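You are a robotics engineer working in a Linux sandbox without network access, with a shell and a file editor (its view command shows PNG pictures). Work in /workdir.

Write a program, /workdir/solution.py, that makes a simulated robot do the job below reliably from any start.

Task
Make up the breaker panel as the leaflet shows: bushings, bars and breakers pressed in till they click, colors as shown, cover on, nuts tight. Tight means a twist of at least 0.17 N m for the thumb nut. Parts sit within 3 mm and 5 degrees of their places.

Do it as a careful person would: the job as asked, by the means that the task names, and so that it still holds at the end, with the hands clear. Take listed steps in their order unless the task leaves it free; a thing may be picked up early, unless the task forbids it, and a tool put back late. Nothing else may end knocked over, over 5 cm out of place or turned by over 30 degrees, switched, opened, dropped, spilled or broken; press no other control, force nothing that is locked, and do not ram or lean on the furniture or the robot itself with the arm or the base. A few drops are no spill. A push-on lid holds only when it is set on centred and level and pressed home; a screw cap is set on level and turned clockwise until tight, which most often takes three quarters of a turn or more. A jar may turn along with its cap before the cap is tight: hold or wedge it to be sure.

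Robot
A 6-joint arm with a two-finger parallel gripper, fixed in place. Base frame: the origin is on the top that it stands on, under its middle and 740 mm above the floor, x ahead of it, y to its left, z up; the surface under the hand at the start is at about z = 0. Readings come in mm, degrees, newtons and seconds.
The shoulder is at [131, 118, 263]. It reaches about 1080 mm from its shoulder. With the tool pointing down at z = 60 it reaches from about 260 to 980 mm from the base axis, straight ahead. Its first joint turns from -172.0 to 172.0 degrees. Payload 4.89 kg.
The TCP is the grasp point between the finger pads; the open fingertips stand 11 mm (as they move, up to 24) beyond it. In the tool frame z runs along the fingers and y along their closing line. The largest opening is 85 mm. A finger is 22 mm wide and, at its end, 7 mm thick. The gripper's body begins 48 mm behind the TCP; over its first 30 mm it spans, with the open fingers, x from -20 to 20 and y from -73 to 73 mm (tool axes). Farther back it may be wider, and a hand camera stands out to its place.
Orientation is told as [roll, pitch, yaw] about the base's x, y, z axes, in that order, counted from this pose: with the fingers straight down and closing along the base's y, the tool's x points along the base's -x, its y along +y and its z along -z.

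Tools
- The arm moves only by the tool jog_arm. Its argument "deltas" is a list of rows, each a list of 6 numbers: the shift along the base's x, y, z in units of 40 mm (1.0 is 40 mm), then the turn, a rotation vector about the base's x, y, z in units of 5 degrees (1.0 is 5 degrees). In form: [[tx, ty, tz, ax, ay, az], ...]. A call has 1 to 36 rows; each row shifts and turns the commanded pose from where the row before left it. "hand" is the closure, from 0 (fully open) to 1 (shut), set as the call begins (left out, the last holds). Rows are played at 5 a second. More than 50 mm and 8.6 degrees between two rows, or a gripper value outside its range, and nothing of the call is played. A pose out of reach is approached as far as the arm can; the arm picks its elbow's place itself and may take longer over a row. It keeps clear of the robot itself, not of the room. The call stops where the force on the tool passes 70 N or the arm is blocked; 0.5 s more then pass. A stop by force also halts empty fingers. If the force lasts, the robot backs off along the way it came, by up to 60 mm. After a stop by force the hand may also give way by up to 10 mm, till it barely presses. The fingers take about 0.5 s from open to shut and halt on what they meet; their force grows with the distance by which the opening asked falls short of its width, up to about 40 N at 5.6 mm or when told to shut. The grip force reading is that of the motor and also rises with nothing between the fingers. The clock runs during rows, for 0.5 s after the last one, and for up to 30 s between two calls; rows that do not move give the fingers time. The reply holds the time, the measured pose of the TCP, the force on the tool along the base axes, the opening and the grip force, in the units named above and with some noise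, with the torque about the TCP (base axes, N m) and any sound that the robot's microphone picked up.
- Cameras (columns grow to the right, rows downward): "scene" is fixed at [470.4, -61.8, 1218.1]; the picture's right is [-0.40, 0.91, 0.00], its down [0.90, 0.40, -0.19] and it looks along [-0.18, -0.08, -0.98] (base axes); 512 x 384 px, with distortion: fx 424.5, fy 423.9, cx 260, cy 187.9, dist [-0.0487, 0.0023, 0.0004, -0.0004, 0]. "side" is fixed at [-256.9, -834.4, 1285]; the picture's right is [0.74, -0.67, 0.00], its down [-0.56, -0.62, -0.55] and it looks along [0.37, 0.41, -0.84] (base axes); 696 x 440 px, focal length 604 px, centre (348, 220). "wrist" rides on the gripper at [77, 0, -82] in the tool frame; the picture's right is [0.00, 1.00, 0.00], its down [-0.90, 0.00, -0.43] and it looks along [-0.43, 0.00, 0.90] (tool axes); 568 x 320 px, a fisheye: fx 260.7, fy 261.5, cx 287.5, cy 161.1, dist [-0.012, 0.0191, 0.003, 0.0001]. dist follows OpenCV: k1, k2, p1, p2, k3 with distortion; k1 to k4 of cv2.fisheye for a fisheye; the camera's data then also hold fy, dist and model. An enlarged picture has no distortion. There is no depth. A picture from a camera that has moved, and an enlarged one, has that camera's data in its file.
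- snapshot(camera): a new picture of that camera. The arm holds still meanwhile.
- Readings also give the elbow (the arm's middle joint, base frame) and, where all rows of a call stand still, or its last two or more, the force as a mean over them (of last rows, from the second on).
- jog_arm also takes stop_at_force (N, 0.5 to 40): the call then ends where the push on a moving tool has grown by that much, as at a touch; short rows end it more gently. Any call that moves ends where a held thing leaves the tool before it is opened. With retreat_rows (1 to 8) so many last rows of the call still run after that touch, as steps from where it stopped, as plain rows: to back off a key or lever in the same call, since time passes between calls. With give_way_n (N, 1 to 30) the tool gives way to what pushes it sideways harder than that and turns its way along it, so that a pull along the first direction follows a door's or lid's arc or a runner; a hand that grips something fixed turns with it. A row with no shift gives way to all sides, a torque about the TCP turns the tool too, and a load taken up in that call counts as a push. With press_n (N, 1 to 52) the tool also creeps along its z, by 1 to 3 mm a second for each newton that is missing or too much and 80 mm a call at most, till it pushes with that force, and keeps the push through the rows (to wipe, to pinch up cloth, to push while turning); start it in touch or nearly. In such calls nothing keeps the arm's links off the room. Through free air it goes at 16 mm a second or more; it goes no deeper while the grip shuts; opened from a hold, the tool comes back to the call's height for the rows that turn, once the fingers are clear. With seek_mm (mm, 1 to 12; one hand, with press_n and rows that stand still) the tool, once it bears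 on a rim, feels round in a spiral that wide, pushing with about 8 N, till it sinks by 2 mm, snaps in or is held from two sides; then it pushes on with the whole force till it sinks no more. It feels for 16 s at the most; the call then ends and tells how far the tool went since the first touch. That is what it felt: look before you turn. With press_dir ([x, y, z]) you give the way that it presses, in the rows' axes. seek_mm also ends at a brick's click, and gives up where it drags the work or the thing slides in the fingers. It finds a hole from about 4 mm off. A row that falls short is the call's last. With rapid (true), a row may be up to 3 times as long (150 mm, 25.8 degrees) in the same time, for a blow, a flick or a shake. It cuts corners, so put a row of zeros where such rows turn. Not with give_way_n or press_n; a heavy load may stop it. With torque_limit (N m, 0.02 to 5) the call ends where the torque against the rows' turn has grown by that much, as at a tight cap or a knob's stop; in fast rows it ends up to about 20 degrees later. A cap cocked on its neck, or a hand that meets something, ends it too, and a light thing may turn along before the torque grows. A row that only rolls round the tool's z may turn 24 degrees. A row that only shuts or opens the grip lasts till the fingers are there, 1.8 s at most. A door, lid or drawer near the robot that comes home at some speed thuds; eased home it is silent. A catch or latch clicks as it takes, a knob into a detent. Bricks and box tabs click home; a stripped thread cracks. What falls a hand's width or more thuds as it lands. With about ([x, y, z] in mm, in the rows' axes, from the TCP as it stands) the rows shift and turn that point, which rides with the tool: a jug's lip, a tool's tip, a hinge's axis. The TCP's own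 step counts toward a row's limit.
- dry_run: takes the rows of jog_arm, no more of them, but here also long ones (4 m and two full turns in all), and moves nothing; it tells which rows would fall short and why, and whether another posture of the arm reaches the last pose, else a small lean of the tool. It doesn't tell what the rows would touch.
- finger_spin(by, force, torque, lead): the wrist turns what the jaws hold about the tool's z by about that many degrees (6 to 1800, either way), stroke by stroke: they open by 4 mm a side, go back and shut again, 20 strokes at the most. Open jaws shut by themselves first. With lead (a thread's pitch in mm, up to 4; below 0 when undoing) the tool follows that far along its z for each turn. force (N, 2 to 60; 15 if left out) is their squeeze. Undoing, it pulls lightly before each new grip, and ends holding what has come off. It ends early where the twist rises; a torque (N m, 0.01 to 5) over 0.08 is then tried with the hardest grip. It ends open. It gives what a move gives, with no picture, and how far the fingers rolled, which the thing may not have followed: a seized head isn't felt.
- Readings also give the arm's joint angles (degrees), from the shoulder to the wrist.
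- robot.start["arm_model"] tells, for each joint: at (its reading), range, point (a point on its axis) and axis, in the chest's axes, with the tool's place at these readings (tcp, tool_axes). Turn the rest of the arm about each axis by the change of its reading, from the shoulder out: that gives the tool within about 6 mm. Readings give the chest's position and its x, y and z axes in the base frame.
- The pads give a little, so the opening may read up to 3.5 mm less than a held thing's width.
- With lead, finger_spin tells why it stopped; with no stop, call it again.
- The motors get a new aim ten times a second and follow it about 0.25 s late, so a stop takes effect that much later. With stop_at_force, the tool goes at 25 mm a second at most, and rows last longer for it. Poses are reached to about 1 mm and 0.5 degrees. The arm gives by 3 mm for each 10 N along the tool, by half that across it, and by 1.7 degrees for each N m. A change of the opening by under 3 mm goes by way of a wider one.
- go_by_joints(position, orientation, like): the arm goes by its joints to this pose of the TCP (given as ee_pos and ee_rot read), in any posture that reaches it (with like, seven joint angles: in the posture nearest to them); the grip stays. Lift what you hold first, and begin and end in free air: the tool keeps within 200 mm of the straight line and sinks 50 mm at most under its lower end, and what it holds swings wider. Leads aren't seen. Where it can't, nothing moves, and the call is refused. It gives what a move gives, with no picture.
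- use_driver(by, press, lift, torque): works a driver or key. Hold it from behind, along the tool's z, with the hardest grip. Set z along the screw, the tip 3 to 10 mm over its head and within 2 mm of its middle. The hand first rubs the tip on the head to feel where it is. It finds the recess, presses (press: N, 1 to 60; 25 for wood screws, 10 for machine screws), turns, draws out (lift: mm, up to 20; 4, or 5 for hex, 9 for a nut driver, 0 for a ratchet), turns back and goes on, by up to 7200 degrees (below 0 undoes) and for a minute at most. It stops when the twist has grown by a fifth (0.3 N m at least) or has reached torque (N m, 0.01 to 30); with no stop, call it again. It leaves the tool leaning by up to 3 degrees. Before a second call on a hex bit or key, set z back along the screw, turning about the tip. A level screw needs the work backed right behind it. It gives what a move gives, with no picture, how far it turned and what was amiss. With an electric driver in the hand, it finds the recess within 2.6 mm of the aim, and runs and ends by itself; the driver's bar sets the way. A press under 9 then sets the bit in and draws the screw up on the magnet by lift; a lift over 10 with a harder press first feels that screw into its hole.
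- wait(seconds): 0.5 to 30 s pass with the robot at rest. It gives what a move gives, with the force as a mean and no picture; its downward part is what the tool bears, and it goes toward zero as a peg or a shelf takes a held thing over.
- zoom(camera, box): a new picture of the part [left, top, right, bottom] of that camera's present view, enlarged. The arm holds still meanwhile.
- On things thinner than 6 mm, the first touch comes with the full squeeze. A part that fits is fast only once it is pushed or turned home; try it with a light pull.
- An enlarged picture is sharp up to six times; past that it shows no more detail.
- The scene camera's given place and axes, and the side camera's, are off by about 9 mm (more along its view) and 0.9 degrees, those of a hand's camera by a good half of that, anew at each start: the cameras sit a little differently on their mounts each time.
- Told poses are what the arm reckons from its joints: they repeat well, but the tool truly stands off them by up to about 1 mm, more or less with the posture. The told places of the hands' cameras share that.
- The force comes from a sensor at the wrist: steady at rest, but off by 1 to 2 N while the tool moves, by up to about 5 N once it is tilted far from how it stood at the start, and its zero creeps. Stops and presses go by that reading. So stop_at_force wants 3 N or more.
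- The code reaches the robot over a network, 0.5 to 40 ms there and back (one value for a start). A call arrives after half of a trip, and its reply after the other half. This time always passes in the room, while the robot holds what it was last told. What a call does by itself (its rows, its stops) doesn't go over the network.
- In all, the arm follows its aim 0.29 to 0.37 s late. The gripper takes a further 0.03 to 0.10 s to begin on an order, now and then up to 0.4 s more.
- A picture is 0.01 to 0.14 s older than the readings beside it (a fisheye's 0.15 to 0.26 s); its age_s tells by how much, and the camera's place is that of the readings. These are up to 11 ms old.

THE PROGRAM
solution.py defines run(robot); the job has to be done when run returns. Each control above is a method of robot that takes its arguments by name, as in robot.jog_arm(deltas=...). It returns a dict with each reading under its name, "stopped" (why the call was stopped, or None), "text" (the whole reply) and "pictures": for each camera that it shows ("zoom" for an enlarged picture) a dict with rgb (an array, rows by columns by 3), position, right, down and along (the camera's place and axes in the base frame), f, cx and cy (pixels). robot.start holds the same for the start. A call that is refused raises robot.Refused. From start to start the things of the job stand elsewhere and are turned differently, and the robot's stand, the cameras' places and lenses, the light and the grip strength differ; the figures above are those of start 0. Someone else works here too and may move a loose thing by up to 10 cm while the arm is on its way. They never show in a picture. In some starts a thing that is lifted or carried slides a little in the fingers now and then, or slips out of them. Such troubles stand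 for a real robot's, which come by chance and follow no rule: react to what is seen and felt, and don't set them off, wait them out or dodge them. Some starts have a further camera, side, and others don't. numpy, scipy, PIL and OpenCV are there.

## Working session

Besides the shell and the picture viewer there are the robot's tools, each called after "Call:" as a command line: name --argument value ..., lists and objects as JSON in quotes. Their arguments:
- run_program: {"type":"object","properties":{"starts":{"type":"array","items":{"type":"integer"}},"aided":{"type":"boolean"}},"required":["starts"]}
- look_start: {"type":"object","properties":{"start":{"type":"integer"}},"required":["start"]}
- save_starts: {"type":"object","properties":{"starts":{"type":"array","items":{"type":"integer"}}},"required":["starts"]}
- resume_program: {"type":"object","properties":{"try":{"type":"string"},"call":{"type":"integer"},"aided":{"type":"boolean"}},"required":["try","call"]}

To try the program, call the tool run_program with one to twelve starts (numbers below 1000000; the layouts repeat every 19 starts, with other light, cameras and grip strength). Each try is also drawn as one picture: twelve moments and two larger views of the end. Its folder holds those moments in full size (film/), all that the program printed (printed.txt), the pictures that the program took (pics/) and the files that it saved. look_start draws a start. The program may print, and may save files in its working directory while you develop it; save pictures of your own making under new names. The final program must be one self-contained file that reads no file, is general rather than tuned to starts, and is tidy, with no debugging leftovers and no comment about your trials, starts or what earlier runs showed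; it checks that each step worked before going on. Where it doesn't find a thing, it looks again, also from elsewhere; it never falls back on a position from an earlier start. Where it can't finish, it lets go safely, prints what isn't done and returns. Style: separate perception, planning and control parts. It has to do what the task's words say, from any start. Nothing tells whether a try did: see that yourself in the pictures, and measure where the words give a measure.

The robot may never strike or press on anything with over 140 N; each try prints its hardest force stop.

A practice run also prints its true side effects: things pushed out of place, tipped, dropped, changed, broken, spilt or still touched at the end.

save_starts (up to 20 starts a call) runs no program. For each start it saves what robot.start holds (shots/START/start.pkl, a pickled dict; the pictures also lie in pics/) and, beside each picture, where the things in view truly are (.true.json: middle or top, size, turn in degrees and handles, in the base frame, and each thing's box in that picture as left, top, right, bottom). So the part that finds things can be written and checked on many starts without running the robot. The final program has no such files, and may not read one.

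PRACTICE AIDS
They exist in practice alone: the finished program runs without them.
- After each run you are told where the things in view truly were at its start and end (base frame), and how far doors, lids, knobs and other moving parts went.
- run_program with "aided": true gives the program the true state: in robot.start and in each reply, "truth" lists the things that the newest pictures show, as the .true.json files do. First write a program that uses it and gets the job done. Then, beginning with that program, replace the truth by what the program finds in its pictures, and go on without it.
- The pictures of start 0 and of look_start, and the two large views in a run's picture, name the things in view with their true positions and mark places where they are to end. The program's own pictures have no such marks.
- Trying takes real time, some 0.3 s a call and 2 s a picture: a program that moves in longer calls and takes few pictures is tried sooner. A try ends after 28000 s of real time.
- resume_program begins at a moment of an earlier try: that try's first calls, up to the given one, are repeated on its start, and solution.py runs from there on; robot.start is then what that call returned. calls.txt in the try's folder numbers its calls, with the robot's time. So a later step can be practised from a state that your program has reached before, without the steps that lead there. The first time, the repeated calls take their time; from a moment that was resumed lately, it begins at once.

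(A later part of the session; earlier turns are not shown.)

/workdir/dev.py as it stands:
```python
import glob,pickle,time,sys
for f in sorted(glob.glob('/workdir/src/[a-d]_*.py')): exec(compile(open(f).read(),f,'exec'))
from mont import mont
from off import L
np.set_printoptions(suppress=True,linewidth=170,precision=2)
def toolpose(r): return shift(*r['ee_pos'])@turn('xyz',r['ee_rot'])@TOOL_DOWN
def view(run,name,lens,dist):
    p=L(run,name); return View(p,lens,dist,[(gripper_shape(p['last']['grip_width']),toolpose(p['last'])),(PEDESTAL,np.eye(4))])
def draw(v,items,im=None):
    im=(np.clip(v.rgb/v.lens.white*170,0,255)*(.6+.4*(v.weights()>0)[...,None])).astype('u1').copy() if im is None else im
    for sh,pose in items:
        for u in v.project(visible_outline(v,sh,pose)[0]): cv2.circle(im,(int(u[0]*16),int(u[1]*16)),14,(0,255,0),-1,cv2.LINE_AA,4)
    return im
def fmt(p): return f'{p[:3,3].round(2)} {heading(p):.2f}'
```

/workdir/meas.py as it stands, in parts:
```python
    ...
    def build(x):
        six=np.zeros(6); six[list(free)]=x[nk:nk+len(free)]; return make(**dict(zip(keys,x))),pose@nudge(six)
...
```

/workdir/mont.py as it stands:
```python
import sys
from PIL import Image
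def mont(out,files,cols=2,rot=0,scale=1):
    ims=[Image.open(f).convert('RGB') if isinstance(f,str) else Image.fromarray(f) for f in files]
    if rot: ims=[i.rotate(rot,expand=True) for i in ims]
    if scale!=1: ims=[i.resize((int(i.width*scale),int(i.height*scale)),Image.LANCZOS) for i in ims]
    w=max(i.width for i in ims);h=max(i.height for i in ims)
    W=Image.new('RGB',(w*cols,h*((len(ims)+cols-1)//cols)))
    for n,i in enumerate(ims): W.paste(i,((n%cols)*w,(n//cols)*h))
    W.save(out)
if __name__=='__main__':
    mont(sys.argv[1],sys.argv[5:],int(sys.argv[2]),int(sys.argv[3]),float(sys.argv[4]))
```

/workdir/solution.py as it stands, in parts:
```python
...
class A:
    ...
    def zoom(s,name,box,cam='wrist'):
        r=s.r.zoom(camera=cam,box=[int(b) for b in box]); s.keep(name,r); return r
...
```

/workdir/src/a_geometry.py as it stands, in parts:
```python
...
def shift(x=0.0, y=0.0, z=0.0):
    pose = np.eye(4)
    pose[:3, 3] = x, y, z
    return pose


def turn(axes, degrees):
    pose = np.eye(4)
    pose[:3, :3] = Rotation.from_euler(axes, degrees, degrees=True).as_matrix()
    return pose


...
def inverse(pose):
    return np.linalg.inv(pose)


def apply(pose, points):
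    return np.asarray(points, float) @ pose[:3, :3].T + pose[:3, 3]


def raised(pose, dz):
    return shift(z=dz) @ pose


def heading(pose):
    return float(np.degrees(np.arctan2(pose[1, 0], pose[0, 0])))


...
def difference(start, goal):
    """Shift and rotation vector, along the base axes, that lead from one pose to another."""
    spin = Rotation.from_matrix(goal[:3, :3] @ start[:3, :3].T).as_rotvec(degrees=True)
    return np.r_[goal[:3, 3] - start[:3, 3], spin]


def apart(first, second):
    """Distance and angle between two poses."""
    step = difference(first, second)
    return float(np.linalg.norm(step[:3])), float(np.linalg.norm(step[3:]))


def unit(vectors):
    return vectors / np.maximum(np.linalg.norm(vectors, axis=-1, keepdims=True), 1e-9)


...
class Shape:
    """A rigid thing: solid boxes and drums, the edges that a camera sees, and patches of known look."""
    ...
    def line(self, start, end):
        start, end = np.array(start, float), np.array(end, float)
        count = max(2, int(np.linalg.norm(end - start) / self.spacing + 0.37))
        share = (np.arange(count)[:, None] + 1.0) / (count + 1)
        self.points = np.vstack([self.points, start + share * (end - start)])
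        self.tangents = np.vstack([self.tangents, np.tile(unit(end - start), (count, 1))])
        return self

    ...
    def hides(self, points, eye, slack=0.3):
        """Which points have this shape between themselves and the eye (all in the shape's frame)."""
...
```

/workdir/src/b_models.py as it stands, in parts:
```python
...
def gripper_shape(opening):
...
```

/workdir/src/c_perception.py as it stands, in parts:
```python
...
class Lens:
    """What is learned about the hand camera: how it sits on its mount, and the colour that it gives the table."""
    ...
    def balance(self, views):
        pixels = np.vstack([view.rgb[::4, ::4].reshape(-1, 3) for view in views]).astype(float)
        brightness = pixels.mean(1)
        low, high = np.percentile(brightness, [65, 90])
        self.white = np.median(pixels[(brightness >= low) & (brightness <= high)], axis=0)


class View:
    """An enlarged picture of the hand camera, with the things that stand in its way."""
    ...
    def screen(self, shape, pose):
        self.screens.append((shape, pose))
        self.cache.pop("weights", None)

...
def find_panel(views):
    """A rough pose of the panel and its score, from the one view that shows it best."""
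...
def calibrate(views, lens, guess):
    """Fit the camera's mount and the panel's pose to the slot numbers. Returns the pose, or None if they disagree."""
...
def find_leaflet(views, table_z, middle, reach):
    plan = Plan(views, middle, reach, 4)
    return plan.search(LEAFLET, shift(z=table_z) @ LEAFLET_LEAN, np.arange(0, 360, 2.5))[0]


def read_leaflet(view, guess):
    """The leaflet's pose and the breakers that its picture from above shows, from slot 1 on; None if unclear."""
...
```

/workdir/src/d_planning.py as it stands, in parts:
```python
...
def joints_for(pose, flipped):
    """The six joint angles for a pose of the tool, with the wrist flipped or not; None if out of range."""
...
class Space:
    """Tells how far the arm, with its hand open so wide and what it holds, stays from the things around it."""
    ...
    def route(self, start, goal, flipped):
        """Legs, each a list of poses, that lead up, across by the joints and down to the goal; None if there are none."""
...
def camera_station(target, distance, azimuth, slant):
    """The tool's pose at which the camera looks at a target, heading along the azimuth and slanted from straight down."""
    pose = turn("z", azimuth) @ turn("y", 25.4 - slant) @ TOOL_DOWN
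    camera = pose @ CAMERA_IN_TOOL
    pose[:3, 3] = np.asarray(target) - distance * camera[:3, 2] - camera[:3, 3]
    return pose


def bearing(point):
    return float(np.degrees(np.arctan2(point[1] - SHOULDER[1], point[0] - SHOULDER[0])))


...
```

```bash
cd /workdir; cat > src/e_control.py <<'EOF'


# ======================================================================================
# Control
# ======================================================================================

class Trouble(Exception):
    """A step did not work out."""


STILL = [0.0] * 6
ROW_UNITS = np.array([40.0] * 3 + [5.0] * 3)


def rows_along(poses, pace):
    """Rows of at most `pace` mm along a chain of poses, with a gentle start and end."""
    lengths = [max(distance / pace, angle / 7.0, 1e-6) for distance, angle in map(apart, poses, poses[1:])]
    marks = np.r_[0, np.cumsum(lengths)]
    shares = np.ones(int(marks[-1]) + 2 if marks[-1] > 1 else 1)
    shares[[0, -1]] = 0.5
    stops = np.minimum(np.r_[0, np.cumsum(shares)] * marks[-1] / shares.sum(), marks[-1])
    chain = np.array(poses)
    places = np.array([np.interp(stops, marks, column) for column in chain[:, :3, 3].T]).T
    turns = Slerp(marks, Rotation.from_matrix(chain[:, :3, :3]))(stops)
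    return (np.c_[np.diff(places, axis=0), (turns[1:] * turns[:-1].inv()).as_rotvec(degrees=True)] / ROW_UNITS).tolist()


def closure(opening):
    return float(np.clip(1 - opening / 85.5, 0, 1))


class Arm:
    """The robot's controls, in terms of poses. It keeps the last reading and notes the sounds."""

    def __init__(self, robot):
        self.robot, self.reading, self.lens = robot, robot.start, Lens()
        self.fisheye = robot.start["pictures"]["wrist"]
        self.offsets, self.sounds = [], []

    @property
    def told_pose(self):
        return shift(*self.reading["ee_pos"]) @ turn("xyz", self.reading["ee_rot"]) @ TOOL_DOWN

    @property
    def offset(self):
        """By how much the camera's told places differ from the tool's; the pictures' frame is the one used."""
        return np.median(self.offsets, axis=0) if self.offsets else np.zeros(3)

    @property
    def pose(self):
        return shift(*self.offset) @ self.told_pose

    @property
    def opening(self):
        return self.reading["grip_width"]

    @property
    def flipped(self):
        return self.reading["joint angles"][5] < 0

    def call(self, control, **arguments):
        try:
            self.reading = getattr(self.robot, control)(**arguments)
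        except self.robot.Refused as refusal:
            raise Trouble(f"{control} was refused: {refusal}")
        self.sounds += [line for line in self.reading["text"].splitlines() if line.startswith("heard")]
        return self.reading["stopped"]

    def heard(self, *words):
        return any(word in sound for sound in self.sounds for word in words)

    def jog(self, rows, **options):
        """Play rows; returns why they were stopped, or None."""
        for start in range(0, len(rows), 36):
            stopped = self.call("jog_arm", deltas=rows[start:start + 36], **options)
            if stopped:
                return stopped
        return None

    def follow(self, legs, pace=45.0, **options):
        """Pass through free air along legs of poses, and check the arrival."""
        rows, here = [], self.pose
        for leg in legs:
            if max(apart(here, leg[-1])) > 0.2:
                rows += rows_along([here, *leg], pace) + [STILL]
                here = leg[-1]
        stopped = self.jog(rows or [STILL], **options)
        distance, angle = apart(self.pose, here)
        if stopped or distance > 6 or angle > 3:
            raise Trouble(f"the arm fell short by {distance:.0f} mm ({stopped or 'out of reach'})")

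    def move(self, goal, pace=45.0, **options):
        self.follow([[goal]], pace, **options)

    def rise(self, height, pace=30.0):
        self.move(raised(self.pose, height), pace)

    def settle(self, goal, tolerance=0.3):
        """Trim away what the joints' friction leaves of a move."""
        for _ in range(5):
            error = difference(self.pose, goal)
            if np.hypot(*error[:2]) < tolerance and np.abs(error[3:]).max() < 0.3:
                break
            self.jog([(0.65 * error / ROW_UNITS).tolist()])

    def touch(self, goal, force, pace=4.0):
        """Move slowly toward a goal; true if something was touched on the way."""
        return bool(self.jog(rows_along([self.pose, goal], pace), stop_at_force=force))

    def press(self, force, seconds=1.0, **options):
        return self.jog([STILL] * round(5 * seconds), press_n=force, press_dir=[0, 0, -1], **options)

    def set_opening(self, opening):
        self.jog([STILL] * 2, hand=closure(opening))

    def flip(self, goal, joints):
        self.call("go_by_joints", position=(goal[:3, 3] - self.offset).tolist(), like=np.insert(joints, 2, 0).tolist(),
                  orientation=Rotation.from_matrix((goal @ TOOL_DOWN)[:3, :3]).as_euler("xyz", degrees=True).tolist())

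    def picture(self, target, radius):
        """An enlarged view of the things within a radius of a point, taken with the arm at rest."""
        for _ in range(3):
            self.call("wait", seconds=0.5)
            local = apply(inverse(self.pose @ CAMERA_IN_TOOL), target)
            distance, size = np.linalg.norm(local), np.array(self.fisheye["rgb"].shape[1::-1])
            half = min(np.arctan(radius / distance) * self.fisheye["f"], size[1] / 2)
            middle = unit(local[:2]) * np.arccos(local[2] / distance) * self.fisheye["f"] + [self.fisheye["cx"], self.fisheye["cy"]]
            middle = np.clip(middle, half, size - half)
            reply = self.robot.zoom(camera="wrist", box=[int(edge) for edge in np.r_[middle - half, middle + half]])
            view = View(reply["pictures"]["zoom"], self.lens, distance)
            drift = difference(self.told_pose @ CAMERA_IN_TOOL, view.told)
            self.offsets.append(drift[:3])
            if np.linalg.norm(drift[:3] - self.offset) < 0.7 and np.linalg.norm(drift[3:]) < 0.25:
                break
        view.screen(gripper_shape(self.opening), self.pose)
        return view
EOF
cat > src/f_job.py <<'EOF'


# ======================================================================================
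# The job
# ======================================================================================

@dataclass(eq=False)
class Part:
    kind: Kind
    pose: np.ndarray
    score: float = 1.0


@dataclass(eq=False)
class Step:
    """A part's place in the panel's frame, and how the tool stands when it brings the part there."""
    kind: Kind
    label: str
    place: np.ndarray
    yaw: float
    lean: float = 0.0
    done: bool = False


def list_steps(breakers):
    steps = [Step(FEEDER_BUSHING, "in hole 1", shift(*HOLES[0], FLOOR_Z - 8), -143, 22)]
    steps += [Step(CABLE_BUSHING, f"in hole {n + 1}", shift(*HOLES[n], FLOOR_Z - 8), 0) for n in (1, 2, 3)]
    steps += [Step(CABLE_BUSHING, "in hole 5", shift(*HOLES[4], FLOOR_Z - 8), -44, -25)]
    steps += [Step(kind, "in its seat", shift(*seat, FLOOR_Z), 90) for kind, seat in zip((NEUTRAL_BAR, GROUND_BAR), BAR_SEATS)]
    slot = 0
    for kind in breakers:
        steps.append(Step(kind, f"in slot {slot + 1}", shift(0, SLOT_Y[slot:slot + kind.slots].mean(), DECK_Z), -90))
        slot += kind.slots
    steps.append(Step(COVER, "on the studs", shift(z=RIM_Z + 0.5), -90))
    return steps + [Step(NUT, f"on the {side} stud", shift(0, y, RIM_Z + 2.5), yaw)
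                    for side, y, yaw in (("left", STUD_Y, 90), ("right", -STUD_Y, -90))]


TABLE = Shape().box((-1500, 1500), (-1500, 1500), (-50, 0))
PANEL_BLOCK = Shape(40.0).box((-97, 111), (-165, 165), (0, RIM_Z))
SURVEY_STATIONS = [(340, -75), (590, -80), (590, -56), (340, -33), (590, -32), (590, -8), (590, 16), (360, 35)]
CALIBRATION_STATIONS = [(-70, 250, -90, 25), (70, 250, -90, 25), (70, 260, 0, 0), (-70, 260, 0, 15),
                        (-40, 270, 70, 25), (-20, 370, -45, 0)]


class Job:
    def __init__(self, robot):
        self.arm = Arm(robot)
        self.panel = self.leaflet = self.load = None
        self.steps, self.loose, self.fitted = [], [], []

    # ---- what stands where ----

    @property
    def table(self):
        return shift(z=0 if self.panel is None else self.panel[2, 3])

    def fixtures(self):
        known = [(PEDESTAL, np.eye(4)), (PANEL, self.panel), (LEAFLET, self.leaflet)]
        return [(shape, pose) for shape, pose in known if pose is not None]

    def space(self, opening=None, without=None, load=None):
        things = [(TABLE, self.table)] + self.fixtures()
        things += [(part.kind.shape, part.pose) for part in self.loose + self.fitted if part is not without]
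        if self.panel is not None:
            things.append((PANEL_BLOCK, self.panel))
        return Space(things, self.arm.opening if opening is None else opening, load or self.load)

    # ---- getting about ----

    def hub(self, flipped):
        """A pose over the panel at which the wrist has room to flip."""
        place = apply(self.panel, [45, 0, 250])
        return shift(*place) @ turn("z", bearing(place) - 25 + 180 * flipped) @ TOOL_DOWN

    def travel(self, goal, flipped=False, opening=None):
        arm = self.arm
        if flipped != arm.flipped:
            self.travel(self.hub(arm.flipped), arm.flipped)
            arm.flip(self.hub(flipped), joints_for(self.hub(flipped), flipped))
        legs = self.space(max(arm.opening, opening or 0)).route(arm.pose, goal, flipped)
        if legs is None:
            raise Trouble("no clear way for the arm")
        arm.follow(legs, 32.0 if self.load else 45.0, **({} if opening is None else {"hand": closure(opening)}))

    def look(self, target, radius, distance, azimuth, slant):
        """A view of a point from the wished station, or from the nearest one that the arm can take."""
        space = self.space(85)
        changes = itertools.product((0, 40, 90, 160, 240), (0, 20, -20, 45, -45, 90, -90, 135, -135), (0, 12, -12, -25))
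        for farther, around, steeper in sorted(changes, key=lambda c: c[0] + abs(c[1]) + 3 * abs(c[2])):
            station = camera_station(target, distance + farther, azimuth + around, slant + steeper)
            eye = (station @ CAMERA_IN_TOOL)[:3, 3]
            if any(shape.hides(apply(inverse(pose), [target]) + 3 * UP, apply(inverse(pose), eye))[0] for shape, pose in self.fixtures()):
                continue
            for flipped in {self.arm.flipped, False}:
                if space.gap(station, flipped) >= 25:
                    self.travel(station, flipped, 85)
                    return self.screened(self.arm.picture(target, radius))
        raise Trouble("no station to look from")

    def screened(self, view):
        view.screen(PEDESTAL, np.eye(4))
        return view

    # ---- finding things ----

    def survey_views(self):
        views = []
        for radius, azimuth in SURVEY_STATIONS:
            target = apply(shift(*SHOULDER[:2]) @ turn("z", azimuth), [radius, 0, 0])
            views.append(self.look(target, 260, 520, azimuth, 3))
        return views

    def prepare(self):
        """Find the panel, calibrate the camera on it, read the leaflet and take stock of the parts."""
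        arm = self.arm
        arm.move(raised(arm.pose, max(0, 400 - arm.pose[2, 3])))
        views = self.survey_views()
        arm.lens.balance(views)
        _, self.panel = find_panel(views)
        _, self.leaflet = find_leaflet(views, 0, self.panel[:3, 3], 600)
        close = [self.look(apply(self.panel, [-10, y, DECK_Z]), 130, distance, heading(self.panel) + azimuth, slant)
                 for y, distance, azimuth, slant in CALIBRATION_STATIONS]
        self.panel = calibrate(close, arm.lens, self.panel)
        _, self.leaflet = find_leaflet(views, self.panel[2, 3], self.leaflet[:3, 3], 60)
        view = self.look(apply(self.leaflet, LEAFLET_VIEW_MIDDLE), 85, 280, heading(self.leaflet), 35)
        self.leaflet, order = read_leaflet(view, self.leaflet)
        self.steps = list_steps(order)
        return views
EOF
cat > harness.py <<'EOF'


# ---------------------------------------------------------------- dev harness
import pickle, time, os, sys, traceback
np.set_printoptions(suppress=True, linewidth=200, precision=2)
LOG = open('log.txt', 'w')
def log(*a): print(*a, file=LOG, flush=True)
def fmt(p): return f'{p[:3,3].round(2)} {Rotation.from_matrix(p[:3,:3]).as_euler("xyz",degrees=True).round(1)}'
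class Spy:
    def __init__(s, r): s.r = r; s.start = r.start; s.Refused = r.Refused; s.n = 0; s.last = r.start; s.t0 = time.time()
    def __getattr__(s, name):
        def f(**k):
            s.n += 1
            who = '<'.join(fr.name for fr in traceback.extract_stack()[::-1][1:7] if fr.name not in ('call', 'jog', 'follow', 'run', '<module>', '<listcomp>'))
            try: r = getattr(s.r, name)(**k)
            except Exception as e: log(s.n, name, 'REFUSED', e); raise
            if name in ('zoom', 'snapshot'):
                d = dict(r); d['last'] = {a: b for a, b in s.last.items() if a != 'pictures'}; d['who'] = who
                pickle.dump(d, open(f'z{s.n:04d}.pkl', 'wb')); log(s.n, name, who, k.get('box'))
            elif name != 'dry_run':
                s.last = r
                o = {a: (len(b) if a == 'deltas' else round(b, 2) if isinstance(b, float) else b) for a, b in k.items() if a not in ('press_dir', 'like', 'position', 'orientation')}
                x = [l for l in r['text'].split('\n') if not l.startswith(('joint', 'elbow', 'chest', 'ee_', 'time', 'force:', 'ft_', 'grip', 'mean force'))]
                log(s.n, name[:3], who[:44], str(o).replace("'", ''), f"t{r['time']:.0f}", r['ee_pos'], r['ee_rot'], 'F', r.get('mean force', r['force']), 'M', r['ft_torque'], 'w', r['grip_width'], ' | '.join(x))
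            return r
        return f
ALLK = {k.name: k for k in [COVER, NUT, FEEDER_BUSHING, CABLE_BUSHING, NEUTRAL_BAR, GROUND_BAR, *BREAKERS.values()]}
def save(job, name):
    d = dict(mount=job.arm.lens.mount, white=job.arm.lens.white, offsets=job.arm.offsets, panel=job.panel, leaflet=job.leaflet,
             order=[s.kind.name for s in job.steps if s.kind.slots], done=[s.done for s in job.steps], call=job.arm.robot.n,
             loose=[(p.kind.name, p.pose, p.score) for p in job.loose], fitted=[(p.kind.name, p.pose, p.score) for p in job.fitted])
    pickle.dump(d, open(f'state_{name}.pkl', 'wb')); log('SAVED', name, 'at call', d['call'], 'real', round(time.time() - job.arm.robot.t0))
def restore(job, d):
    job.arm.lens.mount, job.arm.lens.white, job.arm.offsets, job.panel, job.leaflet = (d[k] for k in ('mount', 'white', 'offsets', 'panel', 'leaflet'))
    job.steps = list_steps([ALLK[n] for n in d['order']])
    for s, x in zip(job.steps, d['done']): s.done = x
    job.loose = [Part(ALLK[n], p, s) for n, p, s in d['loose']]; job.fitted = [Part(ALLK[n], p, s) for n, p, s in d['fitted']]
    job.arm.robot.n = d['call']
EOF
cat > build.py <<'EOF'
"""build.py            -> final solution.py
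   build.py exp.py [state.pkl] -> dev solution.py"""
import sys,glob,pickle,base64
s=''.join(open(f).read() for f in sorted(glob.glob('/workdir/src/[a-g]_*.py')))
if len(sys.argv)>1:
    s+=open('/workdir/harness.py').read()
    if len(sys.argv)>2: s+='STATE = pickle.loads(%r)\n'%open(glob.glob(sys.argv[2])[0],'rb').read(); print('resume at',pickle.load(open(glob.glob(sys.argv[2])[0],'rb'))['call'])
    else: s+='STATE = None\n'
    s+=open(sys.argv[1]).read()
compile(s,'solution.py','exec'); open('/workdir/solution.py','w').write(s)
EOF
cat > e1.py <<'EOF'
def run(robot):
    job = Job(Spy(robot)); job.prepare(); save(job, 'ready')
    print(fmt(job.panel), difference(np.eye(4), job.arm.lens.mount), fmt(job.leaflet), job.arm.offset, np.std(job.arm.offsets, 0))
EOF
python build.py e1.py; sed -i "s/\[a-d\]/[a-g]/" dev.py
```

```text
(no output)
```

Call:
run_program --starts '[7,13]'

```text
start 7: the program crashed; ended at 30 s after 25 calls; force stops 0; side effects: none; picture: runs/011_start7/film.png
truly, at the start (base frame, mm): panel cover middle [289.0, 208.0, 12.0], turned -93.0 degrees; feeder bushing middle [499.0, 255.0, 11.0], turned -101.0 degrees; cable bushing middle [439.0, 225.0, 11.0], turned -116.0 degrees; cable bushing middle [497.0, 86.0, 11.0], turned -74.0 degrees; cable bushing middle [468.0, 137.0, 11.0], turned -79.0 degrees; cable bushing middle [441.0, 71.0, 11.0], turned -113.0 degrees; neutral bar middle [117.0, -351.0, 11.0], turned -58.0 degrees; ground bar middle [106.0, -592.0, 11.0], turned -78.0 degrees; main breaker middle [412.0, -433.0, 37.0], turned -70.0 degrees; red breaker middle [387.0, -660.0, 37.0], turned -95.0 degrees; yellow breaker middle [269.0, -412.0, 37.0], turned -104.0 degrees; blue breaker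 middle [262.0, -664.0, 37.0], turned -91.0 degrees; white breaker middle [269.0, -536.0, 37.0], turned -90.0 degrees; yellow breaker middle [294.0, -595.0, 37.0], turned -99.0 degrees; green breaker middle [303.0, -475.0, 37.0], turned -75.0 degrees; blue breaker middle [411.0, -508.0, 37.0], turned -89.0 degrees
truly, at the end (base frame, mm): panel cover middle [289.0, 208.0, 12.0], turned -93.0 degrees; feeder bushing middle [499.0, 255.0, 11.0], turned -101.0 degrees; cable bushing middle [439.0, 225.0, 11.0], turned -116.0 degrees; cable bushing middle [497.0, 86.0, 11.0], turned -74.0 degrees; cable bushing middle [468.0, 137.0, 11.0], turned -79.0 degrees; cable bushing middle [441.0, 71.0, 11.0], turned -113.0 degrees; neutral bar middle [117.0, -351.0, 11.0], turned -58.0 degrees; ground bar middle [106.0, -592.0, 11.0], turned -78.0 degrees; main breaker middle [412.0, -433.0, 37.0], turned -70.0 degrees; red breaker middle [387.0, -660.0, 37.0], turned -95.0 degrees; yellow breaker middle [269.0, -412.0, 37.0], turned -104.0 degrees; blue breaker middle [262.0, -664.0, 37.0], turned -91.0 degrees; white breaker middle [269.0, -536.0, 37.0], turned -90.0 degrees; yellow breaker middle [294.0, -595.0, 37.0], turned -99.0 degrees; green breaker middle [303.0, -475.0, 37.0], turned -75.0 degrees; blue breaker middle [411.0, -508.0, 37.0], turned -89.0 degrees
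Traceback (most recent call last):
  File "solution.py", line 1091, in run
    job = Job(Spy(robot)); job.prepare(); save(job, 'ready')
                           ~~~~~~~~~~~^^
  File "solution.py", line 1043, in prepare
    close = [self.look(apply(self.panel, [-10, y, DECK_Z]), 130, distance, heading(self.panel) + azimuth, slant)
             ~~~~~~~~~^^^^^^^^^^^^^^^^^^^^^^^^^^^^^^^^^^^^^^^^^^^^^^^^^^^^^^^^^^^^^^^^^^^^^^^^^^^^^^^^^^^^^^^^^^
  File "solution.py", line 1020, in look
    raise Trouble("no station to look from")
<run_path>.Trouble: no station to look from

start 13: the program crashed; ended at 30 s after 25 calls; force stops 0; side effects: none; picture: runs/011_start13/film.png
truly, at the start (base frame, mm): panel cover middle [266.0, 198.0, 12.0], turned -77.0 degrees; feeder bushing middle [487.0, 278.0, 11.0], turned -95.0 degrees; cable bushing middle [528.0, 210.0, 11.0], turned -110.0 degrees; cable bushing middle [500.0, 152.0, 11.0], turned -63.0 degrees; cable bushing middle [467.0, 96.0, 11.0], turned -105.0 degrees; cable bushing middle [495.0, -42.0, 11.0], turned -57.0 degrees; neutral bar middle [63.0, -376.0, 11.0], turned -100.0 degrees; ground bar middle [189.0, -570.0, 11.0], turned -94.0 degrees; main breaker middle [404.0, -432.0, 37.0], turned -67.0 degrees; red breaker middle [414.0, -608.0, 37.0], turned -90.0 degrees; yellow breaker middle [300.0, -413.0, 37.0], turned -106.0 degrees; blue breaker middle [301.0, -645.0, 37.0], turned -112.0 degrees; white breaker middle [269.0, -535.0, 37.0], turned -102.0 degrees; yellow breaker middle [285.0, -587.0, 37.0], turned -90.0 degrees; green breaker middle [304.0, -467.0, 37.0], turned -87.0 degrees; blue breaker middle [400.0, -507.0, 37.0], turned -97.0 degrees
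truly, at the end (base frame, mm): panel cover middle [266.0, 198.0, 12.0], turned -77.0 degrees; feeder bushing middle [487.0, 278.0, 11.0], turned -95.0 degrees; cable bushing middle [528.0, 210.0, 11.0], turned -110.0 degrees; cable bushing middle [500.0, 152.0, 11.0], turned -63.0 degrees; cable bushing middle [467.0, 96.0, 11.0], turned -105.0 degrees; cable bushing middle [495.0, -42.0, 11.0], turned -57.0 degrees; neutral bar middle [63.0, -376.0, 11.0], turned -100.0 degrees; ground bar middle [189.0, -570.0, 11.0], turned -94.0 degrees; main breaker middle [404.0, -432.0, 37.0], turned -67.0 degrees; red breaker middle [414.0, -608.0, 37.0], turned -90.0 degrees; yellow breaker middle [300.0, -413.0, 37.0], turned -106.0 degrees; blue breaker middle [301.0, -645.0, 37.0], turned -112.0 degrees; white breaker middle [269.0, -535.0, 37.0], turned -102.0 degrees; yellow breaker middle [285.0, -587.0, 37.0], turned -90.0 degrees; green breaker middle [304.0, -467.0, 37.0], turned -87.0 degrees; blue breaker middle [400.0, -507.0, 37.0], turned -97.0 degrees
Traceback (most recent call last):
  File "solution.py", line 1091, in run
    job = Job(Spy(robot)); job.prepare(); save(job, 'ready')
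                           ~~~~~~~~~~~^^
  File "solution.py", line 1043, in prepare
    close = [self.look(apply(self.panel, [-10, y, DECK_Z]), 130, distance, heading(self.panel) + azimuth, slant)
             ~~~~~~~~~^^^^^^^^^^^^^^^^^^^^^^^^^^^^^^^^^^^^^^^^^^^^^^^^^^^^^^^^^^^^^^^^^^^^^^^^^^^^^^^^^^^^^^^^^^
  File "solution.py", line 1020, in look
    raise Trouble("no station to look from")
<run_path>.Trouble: no station to look from
```

```bash
cd /workdir; cut -c1-190 runs/011_start7/log.txt | head -24; tail -1 runs/011_start7/log.txt; tail -1 runs/011_start13/log.txt; wc -l runs/011_start7/calls.txt; tail -2 runs/011_start7/calls.txt | cut -c1-200
```

```text
1 jog move<prepare {deltas: 2} t1 [553.1, -137.1, 400.0] [0.0, -0.1, 0.0] F [0.2, 0.2, -0.2] M [-0.02, 0.01, 0.0] w 85.2 
2 jog travel<look<survey_views {deltas: 14, hand: 0.01} t5 [151.4, -340.7, 414.8] [0.1, 22.5, -75.2] F [0.0, 0.6, -0.8] M [-0.09, 0.0, -0.03] w 85.2 
3 wai picture<look<survey_views<prepare {seconds: 0.5} t6 [151.6, -340.6, 414.8] [0.0, 22.5, -75.1] F [-0.07, -0.16, -0.53] M [0.01, -0.02, -0.03] w 85.2 
4 zoom picture<look<survey_views<prepare [166, 40, 408, 282]
5 jog travel<look<survey_views {deltas: 8, hand: 0.01} t8 [164.1, -594.1, 414.3] [-0.1, 22.3, -80.0] F [-0.1, 0.2, 0.2] M [-0.07, -0.03, -0.02] w 85.2 
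6 wai picture<look<survey_views<prepare {seconds: 0.5} t9 [164.0, -594.1, 414.5] [-0.1, 22.2, -80.0] F [-0.22, 0.24, 0.1] M [-0.08, -0.05, -0.03] w 85.2 
7 zoom picture<look<survey_views<prepare [166, 39, 408, 281]
8 jog travel<look<survey_views {deltas: 8, hand: 0.01} t12 [395.5, -500.2, 414.3] [0.0, 22.8, -55.9] F [-0.5, 0.8, -0.3] M [-0.13, -0.07, 0.0] w 85.2 
9 wai picture<look<survey_views<prepare {seconds: 0.5} t12 [395.5, -500.3, 414.3] [0.1, 22.8, -55.9] F [-0.47, 0.62, -0.66] M [-0.09, -0.01, 0.01] w 85.2 
10 zoom picture<look<survey_views<prepare [166, 41, 408, 283]
11 jog travel<look<survey_views {deltas: 10, hand: 0.01} t15 [355.7, -192.4, 415.1] [-0.2, 22.1, -33.1] F [-0.2, 0.5, -0.2] M [-0.08, -0.03, 0.01] w 85.2 
12 wai picture<look<survey_views<prepare {seconds: 0.5} t16 [355.7, -192.4, 415.0] [-0.2, 22.2, -33.2] F [0.08, 0.62, -0.15] M [-0.08, -0.01, 0.02] w 85.2 
13 zoom picture<look<survey_views<prepare [167, 39, 408, 280]
14 jog travel<look<survey_views {deltas: 8, hand: 0.01} t19 [569.9, -319.3, 414.3] [0.0, 22.5, -32.0] F [-0.4, 0.3, 0.1] M [-0.08, -0.03, 0.0] w 85.2 
15 wai picture<look<survey_views<prepare {seconds: 0.5} t20 [569.9, -319.3, 414.4] [0.0, 22.4, -32.0] F [-0.54, 0.12, 0.09] M [-0.03, -0.06, -0.01] w 85.2 
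16 zoom picture<look<survey_views<prepare [166, 40, 408, 282]
17 jog travel<look<survey_views {deltas: 8, hand: 0.01} t22 [656.7, -83.4, 414.4] [0.4, 22.4, -7.6] F [0.9, 0.3, -0.5] M [-0.04, 0.16, 0.04] w 85.2 
18 wai picture<look<survey_views<prepare {seconds: 0.5} t23 [656.6, -83.7, 414.4] [0.4, 22.4, -7.6] F [0.61, 0.41, -0.72] M [-0.08, 0.15, 0.07] w 85.2 
19 zoom picture<look<survey_views<prepare [165, 40, 406, 281]
20 jog travel<look<survey_views {deltas: 8, hand: 0.01} t26 [638.7, 166.1, 414.6] [-0.1, 22.4, 16.0] F [0.1, -0.8, -0.5] M [0.11, 0.07, 0.0] w 85.2 
21 wai picture<look<survey_views<prepare {seconds: 0.5} t27 [638.8, 165.9, 414.6] [0.0, 22.4, 15.9] F [0.21, -0.24, -0.46] M [0.02, 0.12, 0.01] w 85.2 
22 zoom picture<look<survey_views<prepare [166, 40, 408, 281]
23 jog travel<look<survey_views {deltas: 9, hand: 0.01} t29 [364.0, 214.3, 414.4] [-0.2, 22.3, 34.9] F [1.1, 1.2, -0.2] M [-0.15, 0.19, 0.05] w 85.2 
24 wai picture<look<survey_views<prepare {seconds: 0.5} t30 [364.2, 214.3, 414.4] [-0.1, 22.3, 34.9] F [1.23, 0.8, -0.42] M [-0.09, 0.26, 0.03] w 85.2 
25 zoom picture<look<survey_views<prepare [166, 39, 408, 281]
25 zoom picture<look<survey_views<prepare [167, 40, 409, 282]
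25 runs/011_start7/calls.txt
24 30.2 s wait
25 30.3 s zoom
```

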